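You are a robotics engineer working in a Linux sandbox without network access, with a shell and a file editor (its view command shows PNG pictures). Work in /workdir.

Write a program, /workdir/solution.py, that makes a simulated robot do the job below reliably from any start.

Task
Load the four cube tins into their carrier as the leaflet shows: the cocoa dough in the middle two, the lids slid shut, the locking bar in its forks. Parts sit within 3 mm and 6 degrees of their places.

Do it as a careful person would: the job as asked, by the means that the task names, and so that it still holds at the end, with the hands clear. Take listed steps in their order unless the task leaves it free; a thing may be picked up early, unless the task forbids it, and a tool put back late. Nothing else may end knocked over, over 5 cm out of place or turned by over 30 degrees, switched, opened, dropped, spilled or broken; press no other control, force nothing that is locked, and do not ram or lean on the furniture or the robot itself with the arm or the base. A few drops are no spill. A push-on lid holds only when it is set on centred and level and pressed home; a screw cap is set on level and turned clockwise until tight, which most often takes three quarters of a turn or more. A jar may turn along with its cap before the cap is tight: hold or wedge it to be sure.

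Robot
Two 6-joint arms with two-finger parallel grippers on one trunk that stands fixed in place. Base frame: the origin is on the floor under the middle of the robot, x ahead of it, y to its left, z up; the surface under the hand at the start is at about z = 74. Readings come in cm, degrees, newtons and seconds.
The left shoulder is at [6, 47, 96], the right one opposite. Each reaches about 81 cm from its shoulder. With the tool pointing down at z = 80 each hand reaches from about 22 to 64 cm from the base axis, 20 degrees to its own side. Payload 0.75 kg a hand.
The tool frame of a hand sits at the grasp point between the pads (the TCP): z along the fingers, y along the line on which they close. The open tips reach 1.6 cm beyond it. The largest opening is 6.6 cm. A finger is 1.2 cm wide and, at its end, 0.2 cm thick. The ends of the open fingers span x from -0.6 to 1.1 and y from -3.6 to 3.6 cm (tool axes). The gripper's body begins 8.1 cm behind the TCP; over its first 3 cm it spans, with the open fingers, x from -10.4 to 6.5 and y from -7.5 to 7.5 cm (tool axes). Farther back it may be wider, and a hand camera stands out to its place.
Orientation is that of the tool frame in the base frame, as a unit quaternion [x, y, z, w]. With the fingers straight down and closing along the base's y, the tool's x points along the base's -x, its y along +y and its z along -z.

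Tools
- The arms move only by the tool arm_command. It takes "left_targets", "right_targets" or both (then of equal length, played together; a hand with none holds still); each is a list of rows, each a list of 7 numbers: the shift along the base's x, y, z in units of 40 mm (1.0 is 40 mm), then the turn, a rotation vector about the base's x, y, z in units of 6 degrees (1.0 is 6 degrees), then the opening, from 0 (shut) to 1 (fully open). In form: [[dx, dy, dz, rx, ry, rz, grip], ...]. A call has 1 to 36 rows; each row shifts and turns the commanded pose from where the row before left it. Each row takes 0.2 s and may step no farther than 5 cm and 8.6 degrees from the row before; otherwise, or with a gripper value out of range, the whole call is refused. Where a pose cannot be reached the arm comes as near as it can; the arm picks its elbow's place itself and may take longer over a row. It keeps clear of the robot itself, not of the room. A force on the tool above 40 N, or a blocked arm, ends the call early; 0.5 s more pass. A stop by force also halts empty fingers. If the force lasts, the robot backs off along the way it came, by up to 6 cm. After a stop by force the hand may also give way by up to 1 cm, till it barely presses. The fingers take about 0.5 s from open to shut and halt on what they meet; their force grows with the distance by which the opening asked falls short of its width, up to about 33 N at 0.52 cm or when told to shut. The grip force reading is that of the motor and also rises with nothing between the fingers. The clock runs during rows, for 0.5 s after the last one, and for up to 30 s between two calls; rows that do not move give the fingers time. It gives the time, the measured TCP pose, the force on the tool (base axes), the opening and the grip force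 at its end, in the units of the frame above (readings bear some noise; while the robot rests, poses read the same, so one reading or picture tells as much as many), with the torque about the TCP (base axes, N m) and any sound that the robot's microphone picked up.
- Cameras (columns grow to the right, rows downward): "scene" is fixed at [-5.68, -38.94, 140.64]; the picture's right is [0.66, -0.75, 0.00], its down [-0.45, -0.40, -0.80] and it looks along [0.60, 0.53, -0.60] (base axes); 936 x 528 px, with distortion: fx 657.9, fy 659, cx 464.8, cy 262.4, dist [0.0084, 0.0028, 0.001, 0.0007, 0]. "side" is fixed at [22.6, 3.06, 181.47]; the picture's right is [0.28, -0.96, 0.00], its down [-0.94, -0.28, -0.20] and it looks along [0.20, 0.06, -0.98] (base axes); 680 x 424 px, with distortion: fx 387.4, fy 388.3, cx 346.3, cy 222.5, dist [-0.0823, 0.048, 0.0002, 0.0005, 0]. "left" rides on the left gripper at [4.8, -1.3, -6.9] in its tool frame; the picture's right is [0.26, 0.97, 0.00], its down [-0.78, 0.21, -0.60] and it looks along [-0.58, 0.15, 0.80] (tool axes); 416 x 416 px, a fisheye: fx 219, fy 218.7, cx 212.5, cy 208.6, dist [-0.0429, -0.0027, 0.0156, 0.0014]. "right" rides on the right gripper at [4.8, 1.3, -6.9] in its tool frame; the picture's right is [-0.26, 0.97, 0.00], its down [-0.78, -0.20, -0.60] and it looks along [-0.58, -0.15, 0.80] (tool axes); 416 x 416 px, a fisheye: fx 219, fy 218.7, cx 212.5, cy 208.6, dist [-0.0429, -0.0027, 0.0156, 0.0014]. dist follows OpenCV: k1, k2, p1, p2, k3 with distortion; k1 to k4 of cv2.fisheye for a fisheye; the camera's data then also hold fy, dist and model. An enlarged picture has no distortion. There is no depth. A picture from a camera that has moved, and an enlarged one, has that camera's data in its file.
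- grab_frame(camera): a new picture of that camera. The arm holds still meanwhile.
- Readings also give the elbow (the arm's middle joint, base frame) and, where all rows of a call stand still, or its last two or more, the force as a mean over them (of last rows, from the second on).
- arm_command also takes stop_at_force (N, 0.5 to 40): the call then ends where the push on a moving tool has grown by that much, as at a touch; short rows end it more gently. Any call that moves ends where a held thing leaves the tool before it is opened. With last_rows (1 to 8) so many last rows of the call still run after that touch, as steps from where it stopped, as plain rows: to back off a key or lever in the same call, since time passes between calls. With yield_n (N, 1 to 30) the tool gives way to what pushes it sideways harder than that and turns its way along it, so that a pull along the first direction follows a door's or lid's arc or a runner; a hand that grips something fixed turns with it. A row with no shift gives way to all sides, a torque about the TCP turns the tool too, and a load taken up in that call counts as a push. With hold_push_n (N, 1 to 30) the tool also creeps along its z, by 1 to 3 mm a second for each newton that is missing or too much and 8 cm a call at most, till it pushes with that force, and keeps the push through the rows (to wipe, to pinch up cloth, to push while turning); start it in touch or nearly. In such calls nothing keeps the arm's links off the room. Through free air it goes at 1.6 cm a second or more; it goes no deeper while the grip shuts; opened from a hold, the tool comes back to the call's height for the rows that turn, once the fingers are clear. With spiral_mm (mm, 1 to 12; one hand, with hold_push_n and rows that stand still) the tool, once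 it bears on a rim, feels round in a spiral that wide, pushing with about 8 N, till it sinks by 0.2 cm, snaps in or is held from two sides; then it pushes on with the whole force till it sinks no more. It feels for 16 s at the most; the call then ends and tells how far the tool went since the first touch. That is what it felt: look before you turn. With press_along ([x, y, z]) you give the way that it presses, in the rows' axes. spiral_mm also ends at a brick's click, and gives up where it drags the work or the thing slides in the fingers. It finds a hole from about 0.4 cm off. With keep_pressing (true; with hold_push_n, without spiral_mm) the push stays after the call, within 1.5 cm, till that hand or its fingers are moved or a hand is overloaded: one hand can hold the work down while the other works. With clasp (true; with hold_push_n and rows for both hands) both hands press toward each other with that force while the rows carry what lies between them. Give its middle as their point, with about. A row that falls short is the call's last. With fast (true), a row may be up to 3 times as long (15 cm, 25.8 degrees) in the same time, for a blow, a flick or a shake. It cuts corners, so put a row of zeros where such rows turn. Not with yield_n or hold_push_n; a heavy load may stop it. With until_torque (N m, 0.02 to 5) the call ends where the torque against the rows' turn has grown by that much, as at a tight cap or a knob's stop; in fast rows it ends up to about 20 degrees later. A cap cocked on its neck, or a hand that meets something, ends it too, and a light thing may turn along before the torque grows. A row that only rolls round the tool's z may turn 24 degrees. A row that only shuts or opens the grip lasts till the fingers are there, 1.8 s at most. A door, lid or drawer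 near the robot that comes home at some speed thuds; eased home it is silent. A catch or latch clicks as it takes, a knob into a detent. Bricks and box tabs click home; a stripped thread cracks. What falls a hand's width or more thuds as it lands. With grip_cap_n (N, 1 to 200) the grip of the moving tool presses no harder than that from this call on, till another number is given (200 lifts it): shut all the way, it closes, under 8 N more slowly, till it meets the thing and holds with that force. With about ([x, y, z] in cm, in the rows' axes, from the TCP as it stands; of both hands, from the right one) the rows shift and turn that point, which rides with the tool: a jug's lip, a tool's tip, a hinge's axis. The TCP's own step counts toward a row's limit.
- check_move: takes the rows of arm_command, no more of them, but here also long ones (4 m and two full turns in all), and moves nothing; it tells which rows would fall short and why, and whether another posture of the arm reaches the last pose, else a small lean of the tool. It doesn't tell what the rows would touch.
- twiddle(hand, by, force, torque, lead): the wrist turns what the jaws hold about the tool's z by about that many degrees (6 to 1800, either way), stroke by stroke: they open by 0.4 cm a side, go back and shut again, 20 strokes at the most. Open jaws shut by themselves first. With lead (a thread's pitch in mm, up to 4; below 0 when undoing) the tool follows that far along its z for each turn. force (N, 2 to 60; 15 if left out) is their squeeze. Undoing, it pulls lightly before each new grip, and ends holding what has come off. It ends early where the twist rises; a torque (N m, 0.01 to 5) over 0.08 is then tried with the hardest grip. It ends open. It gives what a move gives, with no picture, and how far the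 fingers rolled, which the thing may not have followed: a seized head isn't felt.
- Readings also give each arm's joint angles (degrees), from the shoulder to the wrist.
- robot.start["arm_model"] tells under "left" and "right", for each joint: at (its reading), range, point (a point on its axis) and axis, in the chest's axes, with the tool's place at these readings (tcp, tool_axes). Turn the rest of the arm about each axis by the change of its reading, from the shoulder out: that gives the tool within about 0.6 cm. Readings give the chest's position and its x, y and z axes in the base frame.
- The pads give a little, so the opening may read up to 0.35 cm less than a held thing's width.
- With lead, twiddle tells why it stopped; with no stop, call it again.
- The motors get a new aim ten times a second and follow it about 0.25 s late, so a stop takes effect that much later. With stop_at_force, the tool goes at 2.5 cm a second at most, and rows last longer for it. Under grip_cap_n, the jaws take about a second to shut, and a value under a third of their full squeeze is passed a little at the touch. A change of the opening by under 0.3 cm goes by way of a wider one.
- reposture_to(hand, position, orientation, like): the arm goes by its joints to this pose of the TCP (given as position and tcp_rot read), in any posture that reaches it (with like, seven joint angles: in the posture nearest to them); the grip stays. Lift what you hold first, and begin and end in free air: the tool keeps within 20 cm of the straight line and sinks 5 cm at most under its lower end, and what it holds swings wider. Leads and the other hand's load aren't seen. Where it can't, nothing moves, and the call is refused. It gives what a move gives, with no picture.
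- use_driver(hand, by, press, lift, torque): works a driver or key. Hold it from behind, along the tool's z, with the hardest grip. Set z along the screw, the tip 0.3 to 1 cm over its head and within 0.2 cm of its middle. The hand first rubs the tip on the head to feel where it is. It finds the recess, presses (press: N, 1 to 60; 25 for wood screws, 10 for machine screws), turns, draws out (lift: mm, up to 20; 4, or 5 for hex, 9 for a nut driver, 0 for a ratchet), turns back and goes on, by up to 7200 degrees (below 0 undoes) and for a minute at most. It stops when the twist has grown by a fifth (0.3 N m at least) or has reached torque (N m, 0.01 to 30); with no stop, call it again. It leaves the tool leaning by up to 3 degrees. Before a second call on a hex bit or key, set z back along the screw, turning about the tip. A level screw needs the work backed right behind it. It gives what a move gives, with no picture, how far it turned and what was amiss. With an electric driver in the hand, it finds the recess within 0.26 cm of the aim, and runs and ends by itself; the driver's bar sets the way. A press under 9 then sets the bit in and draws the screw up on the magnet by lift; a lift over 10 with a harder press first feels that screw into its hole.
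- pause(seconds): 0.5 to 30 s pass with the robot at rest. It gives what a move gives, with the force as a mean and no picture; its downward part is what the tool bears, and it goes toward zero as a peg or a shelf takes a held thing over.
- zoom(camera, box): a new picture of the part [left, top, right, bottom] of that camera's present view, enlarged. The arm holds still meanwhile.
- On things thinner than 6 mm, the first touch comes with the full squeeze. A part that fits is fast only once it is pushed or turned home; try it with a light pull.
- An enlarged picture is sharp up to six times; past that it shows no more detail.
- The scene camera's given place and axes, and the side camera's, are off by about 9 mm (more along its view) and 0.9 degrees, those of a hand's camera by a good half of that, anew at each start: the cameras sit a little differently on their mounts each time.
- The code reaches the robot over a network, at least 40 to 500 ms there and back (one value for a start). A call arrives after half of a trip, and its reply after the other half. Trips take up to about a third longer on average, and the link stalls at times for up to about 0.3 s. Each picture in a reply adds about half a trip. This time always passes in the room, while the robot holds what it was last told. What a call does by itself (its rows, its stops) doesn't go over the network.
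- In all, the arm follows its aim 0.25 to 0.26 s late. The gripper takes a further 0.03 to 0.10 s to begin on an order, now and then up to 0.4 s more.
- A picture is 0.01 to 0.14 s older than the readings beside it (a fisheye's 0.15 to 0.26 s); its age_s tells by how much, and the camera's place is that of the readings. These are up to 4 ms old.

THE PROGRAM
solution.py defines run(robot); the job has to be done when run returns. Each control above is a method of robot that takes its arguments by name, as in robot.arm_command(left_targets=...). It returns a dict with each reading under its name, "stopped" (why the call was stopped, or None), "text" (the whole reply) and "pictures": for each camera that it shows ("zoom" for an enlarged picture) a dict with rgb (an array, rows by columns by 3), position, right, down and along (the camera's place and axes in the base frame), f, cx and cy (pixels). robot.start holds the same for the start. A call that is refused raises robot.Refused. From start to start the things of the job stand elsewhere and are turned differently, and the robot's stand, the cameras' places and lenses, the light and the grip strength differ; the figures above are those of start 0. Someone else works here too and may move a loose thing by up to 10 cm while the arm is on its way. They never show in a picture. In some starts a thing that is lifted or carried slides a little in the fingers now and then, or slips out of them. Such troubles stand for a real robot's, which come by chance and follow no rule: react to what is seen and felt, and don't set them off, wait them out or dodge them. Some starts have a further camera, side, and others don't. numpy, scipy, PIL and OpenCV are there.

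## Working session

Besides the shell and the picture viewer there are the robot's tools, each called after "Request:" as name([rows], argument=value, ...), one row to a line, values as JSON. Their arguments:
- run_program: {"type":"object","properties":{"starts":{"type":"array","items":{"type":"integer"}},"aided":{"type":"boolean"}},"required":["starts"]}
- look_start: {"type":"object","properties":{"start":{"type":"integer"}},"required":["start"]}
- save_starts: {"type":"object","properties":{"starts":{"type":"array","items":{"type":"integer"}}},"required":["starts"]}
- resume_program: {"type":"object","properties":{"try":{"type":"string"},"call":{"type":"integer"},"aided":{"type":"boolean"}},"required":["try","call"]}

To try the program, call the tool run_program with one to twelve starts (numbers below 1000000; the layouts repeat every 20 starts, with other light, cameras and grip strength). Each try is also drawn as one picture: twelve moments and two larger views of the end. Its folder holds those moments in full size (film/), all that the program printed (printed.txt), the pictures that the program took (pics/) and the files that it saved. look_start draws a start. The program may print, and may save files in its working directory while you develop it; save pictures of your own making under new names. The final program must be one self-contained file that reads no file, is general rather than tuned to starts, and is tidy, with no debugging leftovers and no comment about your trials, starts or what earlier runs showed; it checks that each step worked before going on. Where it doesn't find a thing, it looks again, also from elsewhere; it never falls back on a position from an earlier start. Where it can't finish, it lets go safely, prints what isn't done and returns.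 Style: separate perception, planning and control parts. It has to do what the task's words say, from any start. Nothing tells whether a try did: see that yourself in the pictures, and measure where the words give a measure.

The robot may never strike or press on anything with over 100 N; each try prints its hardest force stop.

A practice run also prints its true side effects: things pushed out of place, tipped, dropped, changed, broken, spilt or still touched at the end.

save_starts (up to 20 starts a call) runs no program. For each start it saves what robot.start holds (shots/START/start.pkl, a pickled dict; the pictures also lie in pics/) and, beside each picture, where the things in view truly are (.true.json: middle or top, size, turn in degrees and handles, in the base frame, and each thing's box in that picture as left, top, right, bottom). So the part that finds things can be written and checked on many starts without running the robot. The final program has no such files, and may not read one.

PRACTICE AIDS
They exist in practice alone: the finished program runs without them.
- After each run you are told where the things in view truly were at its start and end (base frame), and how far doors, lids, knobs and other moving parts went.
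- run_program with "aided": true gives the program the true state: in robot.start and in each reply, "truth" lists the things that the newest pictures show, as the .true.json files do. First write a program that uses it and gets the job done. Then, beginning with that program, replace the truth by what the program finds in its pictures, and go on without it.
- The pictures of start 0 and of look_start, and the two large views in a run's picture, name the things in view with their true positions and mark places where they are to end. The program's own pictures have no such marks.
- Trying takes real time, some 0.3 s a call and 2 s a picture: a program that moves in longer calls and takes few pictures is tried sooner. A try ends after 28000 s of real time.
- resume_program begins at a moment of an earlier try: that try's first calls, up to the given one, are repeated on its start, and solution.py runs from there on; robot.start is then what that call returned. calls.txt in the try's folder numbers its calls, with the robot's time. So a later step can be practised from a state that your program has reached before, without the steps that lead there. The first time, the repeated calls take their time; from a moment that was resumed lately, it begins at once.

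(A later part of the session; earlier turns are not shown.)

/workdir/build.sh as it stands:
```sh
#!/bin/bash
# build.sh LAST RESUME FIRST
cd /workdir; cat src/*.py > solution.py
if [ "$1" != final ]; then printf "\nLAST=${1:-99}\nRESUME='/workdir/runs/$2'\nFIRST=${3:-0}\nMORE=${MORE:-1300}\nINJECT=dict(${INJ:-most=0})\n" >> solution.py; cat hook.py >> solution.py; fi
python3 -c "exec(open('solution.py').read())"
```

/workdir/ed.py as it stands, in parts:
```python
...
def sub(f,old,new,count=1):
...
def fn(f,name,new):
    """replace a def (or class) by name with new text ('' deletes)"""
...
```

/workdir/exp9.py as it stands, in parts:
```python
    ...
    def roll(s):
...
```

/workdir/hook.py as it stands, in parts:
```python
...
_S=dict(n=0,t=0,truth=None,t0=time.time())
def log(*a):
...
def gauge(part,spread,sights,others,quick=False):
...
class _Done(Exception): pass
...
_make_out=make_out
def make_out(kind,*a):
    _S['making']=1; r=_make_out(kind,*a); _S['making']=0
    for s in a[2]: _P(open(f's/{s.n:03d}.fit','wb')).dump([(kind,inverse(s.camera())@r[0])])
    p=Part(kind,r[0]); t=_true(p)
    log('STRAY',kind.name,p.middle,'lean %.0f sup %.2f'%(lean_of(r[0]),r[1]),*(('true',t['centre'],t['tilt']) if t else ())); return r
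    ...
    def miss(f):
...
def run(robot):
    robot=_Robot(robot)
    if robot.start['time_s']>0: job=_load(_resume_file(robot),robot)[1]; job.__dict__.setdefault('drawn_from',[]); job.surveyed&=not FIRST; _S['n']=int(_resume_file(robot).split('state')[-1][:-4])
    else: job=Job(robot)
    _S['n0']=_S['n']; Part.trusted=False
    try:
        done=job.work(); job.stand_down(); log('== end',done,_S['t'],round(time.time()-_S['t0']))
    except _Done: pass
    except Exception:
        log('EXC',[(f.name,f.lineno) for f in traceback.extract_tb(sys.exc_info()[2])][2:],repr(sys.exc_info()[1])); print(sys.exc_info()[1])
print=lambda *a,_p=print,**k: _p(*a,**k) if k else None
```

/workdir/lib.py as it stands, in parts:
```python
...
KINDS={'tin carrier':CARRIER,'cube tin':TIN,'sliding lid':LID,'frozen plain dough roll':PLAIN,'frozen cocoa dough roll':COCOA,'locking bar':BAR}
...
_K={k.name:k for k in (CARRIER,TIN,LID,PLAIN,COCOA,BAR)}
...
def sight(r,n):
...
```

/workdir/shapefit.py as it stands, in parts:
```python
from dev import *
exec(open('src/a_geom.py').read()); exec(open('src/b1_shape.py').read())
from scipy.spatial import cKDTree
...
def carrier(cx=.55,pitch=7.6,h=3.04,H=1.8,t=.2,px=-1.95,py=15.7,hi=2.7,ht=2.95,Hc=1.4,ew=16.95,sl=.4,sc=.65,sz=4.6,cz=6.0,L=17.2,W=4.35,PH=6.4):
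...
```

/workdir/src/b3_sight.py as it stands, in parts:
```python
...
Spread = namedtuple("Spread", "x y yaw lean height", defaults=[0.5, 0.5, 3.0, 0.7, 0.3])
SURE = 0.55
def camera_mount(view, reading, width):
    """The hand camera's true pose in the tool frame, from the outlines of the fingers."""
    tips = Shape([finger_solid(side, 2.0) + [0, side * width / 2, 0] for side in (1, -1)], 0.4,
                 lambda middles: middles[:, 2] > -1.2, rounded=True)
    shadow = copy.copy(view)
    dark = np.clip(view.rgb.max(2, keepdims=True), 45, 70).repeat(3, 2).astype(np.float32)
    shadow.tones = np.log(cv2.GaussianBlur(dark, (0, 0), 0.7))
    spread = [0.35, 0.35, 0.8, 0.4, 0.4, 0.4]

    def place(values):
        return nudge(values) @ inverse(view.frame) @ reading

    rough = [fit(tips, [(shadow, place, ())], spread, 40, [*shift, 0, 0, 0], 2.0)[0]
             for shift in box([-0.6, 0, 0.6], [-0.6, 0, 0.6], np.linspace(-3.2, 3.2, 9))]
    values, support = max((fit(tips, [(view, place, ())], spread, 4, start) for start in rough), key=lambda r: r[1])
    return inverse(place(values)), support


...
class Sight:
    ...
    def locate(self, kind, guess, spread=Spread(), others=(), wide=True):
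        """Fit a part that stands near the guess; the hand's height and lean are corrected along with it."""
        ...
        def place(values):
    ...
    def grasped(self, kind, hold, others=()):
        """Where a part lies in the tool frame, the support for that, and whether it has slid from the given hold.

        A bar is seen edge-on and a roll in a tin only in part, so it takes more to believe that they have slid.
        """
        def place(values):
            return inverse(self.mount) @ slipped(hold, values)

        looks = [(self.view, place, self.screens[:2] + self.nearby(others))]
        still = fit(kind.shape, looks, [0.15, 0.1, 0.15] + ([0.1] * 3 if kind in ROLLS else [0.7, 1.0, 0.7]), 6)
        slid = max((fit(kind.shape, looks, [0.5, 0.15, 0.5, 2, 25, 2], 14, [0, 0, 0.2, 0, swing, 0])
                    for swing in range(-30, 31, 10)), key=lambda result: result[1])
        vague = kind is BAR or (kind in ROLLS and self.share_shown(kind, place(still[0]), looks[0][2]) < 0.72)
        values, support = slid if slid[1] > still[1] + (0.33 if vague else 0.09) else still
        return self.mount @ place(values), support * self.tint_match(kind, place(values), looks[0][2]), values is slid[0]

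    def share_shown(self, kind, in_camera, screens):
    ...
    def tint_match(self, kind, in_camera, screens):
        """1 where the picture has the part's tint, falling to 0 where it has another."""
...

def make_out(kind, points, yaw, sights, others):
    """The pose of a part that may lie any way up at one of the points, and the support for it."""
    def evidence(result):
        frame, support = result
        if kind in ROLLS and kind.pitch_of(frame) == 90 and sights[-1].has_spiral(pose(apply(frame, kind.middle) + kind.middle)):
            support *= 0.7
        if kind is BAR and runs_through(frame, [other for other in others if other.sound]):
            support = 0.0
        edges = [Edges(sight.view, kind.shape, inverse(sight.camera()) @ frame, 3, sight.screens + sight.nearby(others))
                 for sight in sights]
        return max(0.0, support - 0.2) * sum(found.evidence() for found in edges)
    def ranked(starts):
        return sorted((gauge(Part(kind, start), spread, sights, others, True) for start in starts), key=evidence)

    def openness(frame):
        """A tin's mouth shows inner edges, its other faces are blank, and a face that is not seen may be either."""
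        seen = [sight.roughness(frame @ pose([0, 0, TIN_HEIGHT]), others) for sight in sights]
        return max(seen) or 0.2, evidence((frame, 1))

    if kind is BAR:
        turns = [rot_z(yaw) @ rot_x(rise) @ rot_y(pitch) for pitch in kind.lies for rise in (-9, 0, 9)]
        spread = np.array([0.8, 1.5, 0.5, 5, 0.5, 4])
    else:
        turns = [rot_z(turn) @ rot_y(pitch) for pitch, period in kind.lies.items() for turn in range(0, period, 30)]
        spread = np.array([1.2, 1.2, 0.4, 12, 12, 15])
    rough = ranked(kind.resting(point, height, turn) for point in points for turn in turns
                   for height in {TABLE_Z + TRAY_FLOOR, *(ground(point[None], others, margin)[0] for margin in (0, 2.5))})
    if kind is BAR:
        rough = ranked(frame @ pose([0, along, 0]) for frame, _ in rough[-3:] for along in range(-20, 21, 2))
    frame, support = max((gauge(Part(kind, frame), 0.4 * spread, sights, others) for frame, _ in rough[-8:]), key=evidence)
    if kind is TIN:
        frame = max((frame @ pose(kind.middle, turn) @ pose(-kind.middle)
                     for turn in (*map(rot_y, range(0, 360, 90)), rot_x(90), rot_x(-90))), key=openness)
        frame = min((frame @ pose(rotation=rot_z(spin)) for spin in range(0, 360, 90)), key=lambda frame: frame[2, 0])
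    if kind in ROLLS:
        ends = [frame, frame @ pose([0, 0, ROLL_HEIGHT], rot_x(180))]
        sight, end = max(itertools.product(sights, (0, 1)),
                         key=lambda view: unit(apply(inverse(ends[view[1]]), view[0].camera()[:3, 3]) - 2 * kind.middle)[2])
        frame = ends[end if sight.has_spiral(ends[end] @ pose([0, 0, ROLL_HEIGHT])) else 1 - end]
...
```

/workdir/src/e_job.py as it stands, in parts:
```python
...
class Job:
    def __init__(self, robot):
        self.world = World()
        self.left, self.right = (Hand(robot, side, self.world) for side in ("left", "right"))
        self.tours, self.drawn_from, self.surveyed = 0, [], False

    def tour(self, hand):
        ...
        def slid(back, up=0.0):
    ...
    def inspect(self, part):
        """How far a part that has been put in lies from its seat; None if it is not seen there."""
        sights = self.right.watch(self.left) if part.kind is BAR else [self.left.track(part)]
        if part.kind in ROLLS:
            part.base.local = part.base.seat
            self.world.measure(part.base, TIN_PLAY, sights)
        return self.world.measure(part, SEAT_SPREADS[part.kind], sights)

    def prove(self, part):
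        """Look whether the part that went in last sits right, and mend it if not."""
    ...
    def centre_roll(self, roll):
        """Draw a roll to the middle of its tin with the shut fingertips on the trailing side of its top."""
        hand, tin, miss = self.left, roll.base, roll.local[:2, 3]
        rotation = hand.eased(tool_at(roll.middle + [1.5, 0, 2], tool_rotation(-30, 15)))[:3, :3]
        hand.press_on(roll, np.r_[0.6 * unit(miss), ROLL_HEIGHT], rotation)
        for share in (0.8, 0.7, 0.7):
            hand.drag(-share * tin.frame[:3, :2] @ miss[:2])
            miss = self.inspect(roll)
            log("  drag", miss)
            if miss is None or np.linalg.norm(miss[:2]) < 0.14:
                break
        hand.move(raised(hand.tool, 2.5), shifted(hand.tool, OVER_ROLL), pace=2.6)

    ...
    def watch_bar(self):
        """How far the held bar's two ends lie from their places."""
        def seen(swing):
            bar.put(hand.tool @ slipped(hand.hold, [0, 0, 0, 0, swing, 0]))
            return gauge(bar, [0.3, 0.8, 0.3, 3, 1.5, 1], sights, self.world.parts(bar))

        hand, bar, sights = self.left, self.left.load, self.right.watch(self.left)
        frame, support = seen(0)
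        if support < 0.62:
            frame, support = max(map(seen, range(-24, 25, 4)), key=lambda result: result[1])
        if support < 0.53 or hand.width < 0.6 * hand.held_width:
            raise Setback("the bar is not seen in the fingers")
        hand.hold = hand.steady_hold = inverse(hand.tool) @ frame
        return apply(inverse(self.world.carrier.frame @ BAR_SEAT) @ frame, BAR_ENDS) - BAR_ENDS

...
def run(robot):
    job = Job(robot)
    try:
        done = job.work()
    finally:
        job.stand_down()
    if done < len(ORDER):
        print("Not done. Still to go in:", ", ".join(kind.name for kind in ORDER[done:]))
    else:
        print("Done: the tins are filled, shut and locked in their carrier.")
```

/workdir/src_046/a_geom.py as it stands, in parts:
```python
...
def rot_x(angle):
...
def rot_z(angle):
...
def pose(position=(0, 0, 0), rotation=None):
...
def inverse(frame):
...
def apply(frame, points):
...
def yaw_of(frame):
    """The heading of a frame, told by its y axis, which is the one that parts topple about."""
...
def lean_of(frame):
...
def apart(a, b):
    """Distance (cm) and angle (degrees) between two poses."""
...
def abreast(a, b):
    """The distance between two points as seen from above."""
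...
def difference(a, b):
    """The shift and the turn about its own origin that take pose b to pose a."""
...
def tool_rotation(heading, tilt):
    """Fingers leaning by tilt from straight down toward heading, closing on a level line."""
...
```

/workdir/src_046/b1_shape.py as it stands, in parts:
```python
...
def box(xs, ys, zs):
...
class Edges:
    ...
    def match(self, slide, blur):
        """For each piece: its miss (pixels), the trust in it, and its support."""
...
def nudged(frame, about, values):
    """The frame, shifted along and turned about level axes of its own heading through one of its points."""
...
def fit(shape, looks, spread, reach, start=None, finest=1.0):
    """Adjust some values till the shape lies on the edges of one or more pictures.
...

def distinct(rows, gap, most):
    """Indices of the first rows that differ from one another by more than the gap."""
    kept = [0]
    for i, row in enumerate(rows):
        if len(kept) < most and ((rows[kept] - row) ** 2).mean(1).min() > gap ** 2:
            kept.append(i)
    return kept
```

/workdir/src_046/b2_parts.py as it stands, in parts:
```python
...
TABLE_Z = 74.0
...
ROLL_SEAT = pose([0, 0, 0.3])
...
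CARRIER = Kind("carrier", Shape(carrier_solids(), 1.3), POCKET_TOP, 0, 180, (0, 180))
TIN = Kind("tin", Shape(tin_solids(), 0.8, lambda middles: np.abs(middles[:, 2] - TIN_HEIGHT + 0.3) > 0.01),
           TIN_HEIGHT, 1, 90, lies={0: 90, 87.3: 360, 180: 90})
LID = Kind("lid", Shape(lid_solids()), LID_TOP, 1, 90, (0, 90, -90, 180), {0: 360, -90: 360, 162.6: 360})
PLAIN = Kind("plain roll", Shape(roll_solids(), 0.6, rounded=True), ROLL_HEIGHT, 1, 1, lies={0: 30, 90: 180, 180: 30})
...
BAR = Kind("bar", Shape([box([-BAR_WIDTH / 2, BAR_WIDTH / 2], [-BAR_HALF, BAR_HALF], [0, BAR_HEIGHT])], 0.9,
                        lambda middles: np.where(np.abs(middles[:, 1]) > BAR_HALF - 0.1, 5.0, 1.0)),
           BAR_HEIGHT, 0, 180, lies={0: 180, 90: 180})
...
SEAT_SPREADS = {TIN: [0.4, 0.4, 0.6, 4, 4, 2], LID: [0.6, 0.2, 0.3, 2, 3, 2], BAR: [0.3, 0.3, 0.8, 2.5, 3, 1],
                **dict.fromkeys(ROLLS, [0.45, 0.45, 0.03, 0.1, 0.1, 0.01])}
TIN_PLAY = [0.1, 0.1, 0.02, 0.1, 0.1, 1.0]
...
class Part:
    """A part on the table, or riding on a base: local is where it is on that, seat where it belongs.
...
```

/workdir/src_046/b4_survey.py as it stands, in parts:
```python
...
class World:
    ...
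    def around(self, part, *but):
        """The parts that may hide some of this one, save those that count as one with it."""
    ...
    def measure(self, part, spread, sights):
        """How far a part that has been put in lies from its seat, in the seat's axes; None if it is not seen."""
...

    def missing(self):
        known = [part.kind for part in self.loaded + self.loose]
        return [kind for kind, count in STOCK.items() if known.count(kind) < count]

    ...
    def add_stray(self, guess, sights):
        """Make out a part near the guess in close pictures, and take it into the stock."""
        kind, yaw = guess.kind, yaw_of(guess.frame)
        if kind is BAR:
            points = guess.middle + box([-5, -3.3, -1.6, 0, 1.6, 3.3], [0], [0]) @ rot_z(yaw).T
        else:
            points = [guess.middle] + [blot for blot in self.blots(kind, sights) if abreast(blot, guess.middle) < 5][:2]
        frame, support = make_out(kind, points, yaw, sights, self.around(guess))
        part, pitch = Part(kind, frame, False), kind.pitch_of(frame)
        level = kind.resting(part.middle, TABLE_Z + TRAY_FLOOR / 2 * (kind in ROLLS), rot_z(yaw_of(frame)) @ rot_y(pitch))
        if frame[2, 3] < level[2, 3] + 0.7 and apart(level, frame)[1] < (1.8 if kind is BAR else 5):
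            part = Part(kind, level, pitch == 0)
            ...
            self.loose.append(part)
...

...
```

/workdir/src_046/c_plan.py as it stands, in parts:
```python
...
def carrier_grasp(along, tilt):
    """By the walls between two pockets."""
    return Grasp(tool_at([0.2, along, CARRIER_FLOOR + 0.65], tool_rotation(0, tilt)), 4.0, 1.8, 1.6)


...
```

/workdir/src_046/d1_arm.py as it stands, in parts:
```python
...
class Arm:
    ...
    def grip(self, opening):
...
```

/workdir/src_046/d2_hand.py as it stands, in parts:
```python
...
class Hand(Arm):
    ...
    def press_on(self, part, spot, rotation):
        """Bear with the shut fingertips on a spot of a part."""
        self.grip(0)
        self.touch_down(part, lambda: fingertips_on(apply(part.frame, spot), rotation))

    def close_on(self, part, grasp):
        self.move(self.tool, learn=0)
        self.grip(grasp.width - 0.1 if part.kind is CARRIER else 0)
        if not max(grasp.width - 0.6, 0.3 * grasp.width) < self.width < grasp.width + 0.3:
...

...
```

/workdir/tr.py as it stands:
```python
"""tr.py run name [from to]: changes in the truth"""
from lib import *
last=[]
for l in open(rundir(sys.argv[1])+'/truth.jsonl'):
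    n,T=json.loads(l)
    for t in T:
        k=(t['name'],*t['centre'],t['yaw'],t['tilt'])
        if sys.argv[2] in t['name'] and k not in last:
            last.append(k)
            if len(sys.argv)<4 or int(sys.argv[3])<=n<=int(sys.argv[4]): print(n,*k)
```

```bash
cd /workdir && export OMP_NUM_THREADS=1 OPENBLAS_NUM_THREADS=1; for f in runs/03[89]*/log.txt runs/04*/log.txt; do sed -n '/== draw_carrier/,/== start/p' $f | grep -E "grip (0|1)\." | awk '{printf "%s>%s ",$(NF-2),$NF}'; done; echo; cat > t75.py <<'E'
from lib import *
import re
for d in sorted(glob.glob('runs/04[158]*')+glob.glob('runs/039*')):
    r=d[5:]
    for l in open(d+'/log.txt'):
        if 'STRAY' not in l or 'true' not in l: continue
        n=int(re.match(r'\[ *(\d+)',l)[1]); name=l.split('STRAY ')[1].split(' [')[0]; kind=_K[name] if 0 else {k.name:k for k in KINDS.values()}[name]
        est=np.array(list(map(float,l.split('[')[2].split(']')[0].split()))); true=np.array(eval('['+l.split('[')[3].split(']')[0]+']'))
        if abreast(est,true)>5 or kind is BAR: continue
        try: SH=[sight(r,m) for m in (n-4,n-2,n)]
        except Exception: continue
        W=SH[0][1].world; ss=[s for s,h in SH]
        loc=apply(inverse(W.carrier.frame),true)
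        if abs(loc[0])>12 or abs(loc[1])>22: continue
        guess=Part(kind,pose([*(true[:2]+[.7,-.5]),TABLE_Z]))
        out=[]
        for tie in (0,1):
            if tie:
                for s in ss:
                    fix=W.locate(s,W.carrier,Spread(.8,.8,2,1.0))
                    if fix.support>SURE and fix.shown>.3: s.tie(fix,W.carrier.frame)
            f,su=make_out(kind,[guess.middle],0,ss,W.around(guess)); out+=[apply(f,kind.middle)-true,'%.0f %.2f'%(lean_of(f),su)]
        print(r,n,name,l.split()[-1],*out,[int(s.tied) for s in ss],flush=True)
E
timeout 560 python3 t75.py
```

```text
0.0>2.01 0.0>2.07 0.0>2.07 0.0>2.08 0.0>2.09 0.0>2.07 0.0>2.04 0.0>2.06 0.0>2.08 0.0>2.07 0.0>0.01 0.0>0.0 0.0>2.06 0.0>0.0 0.0>0.0 0.0>0.03 0.0>0.0 0.0>0.03 0.0>0.0 0.0>0.0 0.0>2.04 0.0>2.05 0.0>2.05 0.0>2.08 0.0>2.04 0.0>2.09 1.7>1.83 1.7>1.73 1.7>2.05 1.7>1.65 1.7>2.07 1.7>2.07 1.7>2.07 1.7>2.06 1.7>2.07 1.7>2.06 1.7>2.08 1.7>2.1 1.7>2.06 1.7>2.08 1.7>2.07 
041_start27 176 tin 19 [-0.16  0.27  0.06] 17 0.66 [-0.17  0.19 -0.11] 19 0.69 [1, 1, 1]
041_start27 221 tin 19 [-0.10  0.33 -0.01] 17 0.63 [ 0.07  0.26 -0.17] 19 0.71 [1, 1, 1]
041_start27 266 tin 19 [-0.10  0.32 -0.02] 17 0.65 [-0.11  0.04 -0.18] 19 0.70 [1, 1, 1]
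041_start27 311 tin 19 [-0.08  0.32 -0.04] 16 0.64 [ 0.02  0.22 -0.13] 19 0.70 [1, 1, 1]
041_start27 356 tin 19 [-0.09  0.30 -0.01] 16 0.63 [-0.09  0.17 -0.16] 19 0.70 [1, 1, 1]
041_start27 401 tin 19 [-0.12  0.32 -0.02] 17 0.63 [-0.09  0.09 -0.18] 18 0.70 [1, 1, 1]
041_start28 662 lid 0 [-0.19  0.24 -0.53] 0 0.69 [-0.03 -0.02 -1.03] 1 0.71 [1, 1, 1]
045_start36 78 cocoa roll 0 [-0.03  0.18 -0.01] 3 0.80 [-0.13 -0.06 -0.08] 2 0.78 [1, 1, 1]
045_start37 112 tin 87 [-0.11  0.17  0.39] 90 0.67 [-0.34  0.17  0.11] 90 0.70 [1, 1, 1]
045_start44 501 lid 140 [-0.98  0.18  0.92] 145 0.59 [-0.78  0.23  0.77] 144 0.58 [1, 1, 1]
045_start44 532 lid 140 [-0.98  0.19  0.90] 143 0.58 [-0.66  0.12  0.63] 143 0.57 [1, 1, 1]
045_start44 563 lid 140 [-0.92  0.18  0.88] 145 0.57 [-0.71  0.12  0.73] 144 0.59 [1, 1, 1]
045_start44 594 lid 140 [-0.84  0.15  1.01] 145 0.57 [-0.78  0.09  0.76] 144 0.58 [1, 1, 1]
045_start44 625 lid 140 [-0.87  0.16  1.06] 144 0.58 [-0.68  0.12  0.78] 144 0.57 [1, 1, 1]
045_start44 667 lid 159 [-0.54  0.28  1.21] 163 0.62 [-0.09 -0.16 -0.07] 18 0.64 [1, 1, 1]
048_start54 664 plain roll 0 [ 0.02  0.49  0.12] 2 0.66 [ 0.19  0.59 -0.05] 2 0.72 [1, 1, 1]
048_start54 671 plain roll 0 [ 0.01  0.47  0.26] 4 0.70 [ 0.18  0.60 -0.04] 1 0.75 [1, 1, 1]
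048_start54 701 plain roll 0 [ 0.01  0.48  0.15] 3 0.69 [ 0.11  0.55 -0.04] 1 0.74 [1, 1, 1]
048_start54 715 plain roll 0 [-0.00  0.52  0.16] 2 0.70 [ 0.09  0.56 -0.03] 1 0.75 [1, 1, 1]
048_start54 753 plain roll 0 [ 0.03  0.53  0.12] 2 0.68 [ 0.17  0.60 -0.05] 1 0.75 [1, 1, 1]
048_start54 760 plain roll 0 [-0.00  0.54  0.18] 2 0.71 [ 0.17  0.60 -0.04] 1 0.74 [1, 1, 1]
```

```bash
cd /workdir && export OMP_NUM_THREADS=1 OPENBLAS_NUM_THREADS=1; python3 - <<'E'
from ed import *
sub('d2_hand','self.grip(grasp.width - 0.1 if part.kind is CARRIER else 0)','self.grip(0)')
sub('c_plan','tool_rotation(0, tilt)), 4.0, 1.8, 1.6)','tool_rotation(0, tilt)), 4.0, 2.05, 1.6)')
sub('b3_sight','''        values, support = slid if slid[1] > still[1] + (0.33 if vague else 0.09) else still
        return self.mount @ place(values), support * self.tint_match(kind, place(values), looks[0][2]), values is slid[0]
''','''        has_slid = slid[1] > still[1] + (0.33 if vague else 0.09)
        in_camera = place(slid[0] if has_slid else still[0])
        return self.mount @ in_camera, max(still[1], slid[1]) * self.tint_match(kind, in_camera, looks[0][2]), has_slid
''')
sub('e_job','''            miss = self.inspect(roll)
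            log("  drag", miss)
            if miss is None or np.linalg.norm(miss[:2]) < 0.14:
                break
''','''            before, miss = np.linalg.norm(miss[:2]), self.inspect(roll)
            log("  drag", miss)
            if miss is None or not 0.14 < np.linalg.norm(miss[:2]) < before + 0.05:
                break
        roll.local = roll.seat
''')
sub('b3_sight','''def make_out(kind, points, yaw, sights, others):
    """The pose of a part that may lie any way up at one of the points, and the support for it."""
''','''def make_out(guess, points, sights, others):
    """The pose of a part that lies as guessed or any way up at one of the points, and the support for it."""
''')
sub('b3_sight','''    if kind is BAR:
        turns = [rot_z(yaw) @ rot_x(rise)''','''    kind = guess.kind
    if kind is BAR:
        turns = [rot_z(yaw_of(guess.frame)) @ rot_x(rise)''')
sub('b3_sight','''    frame, support = max((gauge(Part(kind, frame), 0.4 * spread, sights, others) for frame, _ in rough[-8:]), key=evidence)
''','''    rivals = [guess] + [Part(kind, frame) for frame, _ in rough[-8:]]
    frame, support = max((gauge(rival, 0.4 * spread, sights, others) for rival in rivals), key=evidence)
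''')
sub('b4_survey','''        kind, yaw = guess.kind, yaw_of(guess.frame)
        if kind is BAR:
            points = guess.middle + box([-5, -3.3, -1.6, 0, 1.6, 3.3], [0], [0]) @ rot_z(yaw).T
''','''        kind = guess.kind
        if kind is BAR:
            points = guess.middle + box([-5, -3.3, -1.6, 0, 1.6, 3.3], [0], [0]) @ rot_z(yaw_of(guess.frame)).T
''')
sub('b4_survey','make_out(kind, points, yaw, sights, self.around(guess))','make_out(guess, points, sights, self.around(guess))')
sub('hook.py','''def make_out(kind,*a):
    _S['making']=1; r=_make_out(kind,*a); _S['making']=0
    for s in a[2]:''','''def make_out(guess,*a):
    _S['making']=1; r=_make_out(guess,*a); _S['making']=0; kind=guess.kind
    for s in a[1]:''')
E
cat > t76.py <<'E'
from lib import *
import re
r='048_start54'
for n in (671,715):
    SH=[sight(r,m) for m in (n-4,n-2,n)]; W=SH[0][1].world; ss=[s for s,h in SH]
    g=Part(PLAIN,W.loaded[3].frame@ROLL_SEAT); f,su=make_out(g,[g.middle],ss,W.around(g)); print(difference(f,g.frame),su)
for d in sorted(glob.glob('runs/04[58]*')):
    r=d[5:]; ns=[int(re.match(r'\[ *(\d+)',l)[1]) for l in open(d+'/log.txt') if 'CONFIRM bar' in l]
    if not ns: continue
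    all_=sorted(int(f.split('/')[-1][:-4]) for f in glob.glob(d+'/s/*.pkl'))
    SH=[sight(r,n) for n in [m for m in all_ if m<=ns[-1]][-2:]]; W=SH[0][1].world; C=W.carrier; ss=[]
    for s,h in SH:
        fix=max((W.locate(s,C,Spread(z,z,3.0,z+.3)) for z in (.5,1.2,2.)),key=lambda f:f.support); s.tie(fix,C.frame); ss.append(s)
    out=[]
    for p in W.loaded:
        if p.kind in (TIN,LID):
            f,su=gauge(p,SEAT_SPREADS[p.kind],ss,W.around(p)); m=difference(inverse(p.base.frame)@f,p.seat)
            out.append('%.2f/%.1f/%.0f'%(su,np.linalg.norm(m[:3]),np.linalg.norm(m[3:])))
    print(r[4:],*out)
E
python3 t76.py
```

```text
[ 0.22 -0.30  0.30  0.13 -0.44 -1.14] 0.7077259250675967
[ 0.30 -0.26  0.29 -0.17 -0.67 -0.27] 0.704566276974704
start33 0.54/0.4/2 0.00/0.1/0 0.00/0.0/0 0.00/0.0/0 0.71/0.1/1 0.69/0.1/1 0.58/0.2/1 0.61/0.1/1
start35 0.43/0.4/3 0.00/0.0/0 0.00/0.0/0 0.00/0.0/0 0.67/0.1/1 0.66/0.0/1 0.62/0.2/3 0.61/0.1/2
start36 0.57/0.1/1 0.00/0.0/0 0.00/0.0/0 0.00/0.0/0 0.75/0.0/1 0.70/0.1/1 0.62/0.1/0 0.68/0.1/0
start37 0.46/0.4/3 0.00/0.0/0 0.00/0.1/0 0.00/0.0/0 0.76/0.0/1 0.75/0.1/1 0.67/0.2/0 0.72/0.0/0
start38 0.50/0.1/1 0.00/0.1/0 0.00/0.0/0 0.00/0.0/0 0.72/0.0/1 0.72/0.1/1 0.69/0.2/0 0.69/0.0/1
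start39 0.55/0.1/0 0.00/0.0/0 0.00/0.1/0 0.00/0.0/0 0.75/0.1/1 0.72/0.0/1 0.64/0.2/0 0.66/0.0/0
start40 0.56/0.2/2 0.00/0.0/0 0.00/0.1/0 0.00/0.1/0 0.74/0.1/1 0.70/0.0/1 0.63/0.2/1 0.66/0.2/1
start47 0.53/0.2/2 0.00/0.0/0 0.00/0.0/0 0.00/0.0/0 0.76/0.1/1 0.73/0.0/1 0.69/0.0/0 0.68/0.0/1
start48 0.49/0.1/1 0.00/0.0/0 0.00/0.0/0 0.00/0.0/0 0.76/0.0/1 0.73/0.1/1 0.65/0.2/2 0.65/0.0/0
start50 0.50/0.2/1 0.00/0.1/0 0.00/0.0/0 0.00/0.0/0 0.75/0.1/1 0.72/0.1/1 0.61/0.0/1 0.65/0.0/0
start34 0.45/0.1/1 0.00/0.0/0 0.00/0.0/0 0.00/0.0/0 0.76/0.1/1 0.75/0.0/1 0.66/0.1/1 0.69/0.1/1
start45 0.56/0.2/2 0.00/0.1/0 0.00/0.1/0 0.00/0.0/0 0.73/0.0/1 0.73/0.0/1 0.66/0.1/1 0.69/0.0/1
start46 0.49/0.5/5 0.00/0.0/0 0.00/0.0/0 0.00/0.0/0 0.73/0.1/0 0.52/0.3/4 0.62/0.1/0 0.66/0.0/0
start49 0.43/0.1/2 0.00/0.0/0 0.00/0.1/0 0.00/0.0/0 0.64/0.0/1 0.69/0.1/1 0.59/0.1/0 0.67/0.1/0
start51 0.45/0.2/1 0.00/0.0/0 0.00/0.0/0 0.00/0.0/0 0.70/0.1/1 0.68/0.0/1 0.58/0.1/1 0.62/0.1/1
start52 0.48/0.0/1 0.00/0.0/0 0.00/0.0/0 0.00/0.0/0 0.74/0.1/1 0.73/0.1/1 0.66/0.2/0 0.62/0.0/1
start53 0.55/0.2/1 0.00/0.0/0 0.00/0.0/0 0.00/0.0/0 0.73/0.2/1 0.74/0.1/1 0.74/0.0/0 0.65/0.1/1
start54 0.49/0.3/2 0.00/0.0/0 0.00/0.0/0 0.00/0.1/0 0.75/0.2/1 0.76/0.1/1 0.65/0.0/1 0.64/0.0/0
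start55 0.49/0.2/3 0.00/0.0/0 0.00/0.1/0 0.00/0.0/0 0.73/0.0/0 0.71/0.0/1 0.62/0.2/1 0.68/0.0/1
start56 0.56/0.1/1 0.00/0.0/0 0.00/0.0/0 0.00/0.0/0 0.75/0.0/1 0.70/0.1/1 0.59/0.1/0 0.64/0.0/1
start57 0.46/0.2/1 0.00/0.0/0 0.00/0.0/0 0.00/0.0/0 0.74/0.1/1 0.70/0.0/1 0.70/0.0/0 0.67/0.0/1
start58 0.52/0.1/2 0.00/0.0/0 0.00/0.1/0 0.00/0.0/0 0.75/0.1/1 0.75/0.0/1 0.70/0.0/1 0.70/0.1/0
```

```bash
cd /workdir && export OMP_NUM_THREADS=1 OPENBLAS_NUM_THREADS=1; python3 - <<'E'
from ed import *
sub('b4_survey','''    def missing(self):
''','''    def jolted_lids(self, sights):
        """The lids that were shut, but that the pictures show elsewhere."""
        def shift(lid):
            rivals = [Part(LID, lid.frame @ pose([along, 0, 0])) for along in range(-3, 4)]
            frame, _ = surest(gauge(rival, [0.6, 0.2, 0.5, 2, 8, 2], sights, self.around(lid, lid.base)) for rival in rivals)
            return apart(frame, lid.frame)[0]

        return [part for part in self.loaded if part.kind is LID and shift(part) > 0.5]

    def missing(self):
''')
sub('b1_shape','''def distinct(rows, gap, most):
''','''def surest(results):
    """Of pairs of a finding and its support, the one with the most support."""
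    return max(results, key=lambda result: result[1])


def distinct(rows, gap, most):
''')
sub('b3_sight','values, support = max((fit(tips, [(view, place, ())], spread, 4, start) for start in rough), key=lambda r: r[1])','values, support = surest(fit(tips, [(view, place, ())], spread, 4, start) for start in rough)')
sub('b3_sight','''        slid = max((fit(kind.shape, looks, [0.5, 0.15, 0.5, 2, 25, 2], 14, [0, 0, 0.2, 0, swing, 0])
                    for swing in range(-30, 31, 10)), key=lambda result: result[1])
''','''        slid = surest(fit(kind.shape, looks, [0.5, 0.15, 0.5, 2, 25, 2], 14, [0, 0, 0.2, 0, swing, 0])
                      for swing in range(-30, 31, 10))
''')
sub('e_job','max(map(seen, range(-24, 25, 4)), key=lambda result: result[1])','surest(map(seen, range(-24, 25, 4)))')
E
cat > t76.py <<'E'
from lib import *
import re
for d in sorted(glob.glob('runs/04[58]*')):
    r=d[5:]; ns=[int(re.match(r'\[ *(\d+)',l)[1]) for l in open(d+'/log.txt') if 'CONFIRM bar' in l]
    if not ns: continue
    all_=sorted(int(f.split('/')[-1][:-4]) for f in glob.glob(d+'/s/*.pkl'))
    SH=[sight(r,n) for n in [m for m in all_ if m<=ns[-1]][-2:]]; W=SH[0][1].world; C=W.carrier; ss=[]
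    for s,h in SH:
        fix=max((W.locate(s,C,Spread(z,z,3.0,z+.3)) for z in (.5,1.2,2.)),key=lambda f:f.support); s.tie(fix,C.frame); ss.append(s)
    t=time.time(); print(r[4:],[W.loaded.index(p) for p in W.jolted_lids(ss)],round(time.time()-t),end='; ')
E
python3 t76.py
```

```text
start33 [] 2; start35 [] 2; start36 [] 2; start37 [] 2; start38 [] 3; start39 [] 3; start40 [] 2; start47 [] 3; start48 [] 2; start50 [] 3; start34 [] 3; start45 [] 3; start46 [] 3; start49 [] 2; start51 [] 2; start52 [] 3; start53 [] 2; start54 [] 2; start55 [] 2; start56 [] 2; start57 [] 2; start58 [] 2; 
```

```bash
cd /workdir && RAW=1 SC=2.2 C=2 CROP="(40,20,400,220)" python3 v.py 048_start46 1497 1498 1499 1500; python3 tr.py 048_start46 'sliding lid' 700 1510 | tail -4
```

```text
1491 sliding lid 60.2 29.4 80.5 -93.0 0
1493 sliding lid 60.1 29.4 80.5 -93.0 0
1495 sliding lid 63.4 14.1 80.5 -93.0 49
1498 sliding lid 59.8 21.9 80.5 -93.0 0
```

View /workdir/pics/a.png

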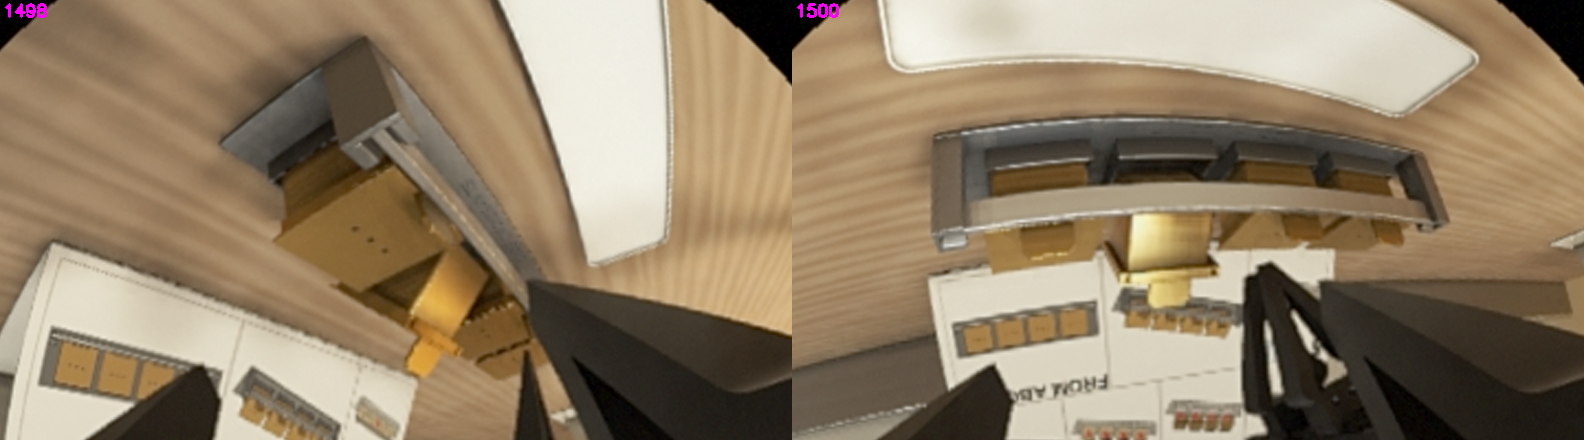

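```bash
cd /workdir && export OMP_NUM_THREADS=1 OPENBLAS_NUM_THREADS=1; python3 - <<'E'
from ed import *
fn('b4_survey','jolted_lids','''
    def jolted_lids(self, sights):
        """The lids that were shut, but that the pictures show slid back or tipped with their tins."""
        def shift(lid):
            rivals = [lid.frame @ pose([-back, 0, 0]) for back in range(4)]
            rivals += [nudged(lid.frame, [2, 0, -4], [0, 0, 0, 0, tip, 0]) for tip in range(8, 57, 8)]
            frame, _ = surest(gauge(Part(LID, rival), [0.6, 0.2, 0.5, 2, 4, 2], sights, self.around(lid)) for rival in rivals)
            return apart(frame, lid.frame)[0]

        return [part for part in self.loaded if part.kind is LID and shift(part) > 0.5]
''')
E
python3 t76.py
```

```text
start33 [] 4; start35 [] 4; start36 [] 4; start37 [] 4; start38 [] 3; start39 [] 4; start40 [] 4; start47 [] 5; start48 [] 4; start50 [] 4; start34 [] 5; start45 [] 5; start46 [9] 5; start49 [] 4; start51 [] 4; start52 [] 4; start53 [] 4; start54 [] 4; start55 [] 4; start56 [] 5; start57 [] 4; start58 [] 4; 
```

```bash
cd /workdir && export OMP_NUM_THREADS=1 OPENBLAS_NUM_THREADS=1; python3 - <<'E'
from ed import *
sub('e_job','''        self.tours, self.drawn_from, self.surveyed = 0, [], False
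''','''        self.tours, self.surveyed = 0, False
        self.drawn_from, self.jolted = [], []
''')
sub('e_job','''            self.world.measure(part.base, TIN_PLAY, sights)
''','''            self.world.measure(part.base, TIN_PLAY, sights)
        if part.kind is BAR:
            self.jolted = self.world.jolted_lids(sights)
''')
sub('e_job','''    else:
        print("Done: the tins''','''    elif job.jolted:
        print(f"Not done. All parts went in, but {len(job.jolted)} of the lids or their tins no longer sit right.")
    else:
        print("Done: the tins''')
sub('hook.py',"log('== end',done,","log('== end',done,len(job.jolted),")
E
MORE=1150 ./build.sh 99
```

```text
(no output)
```

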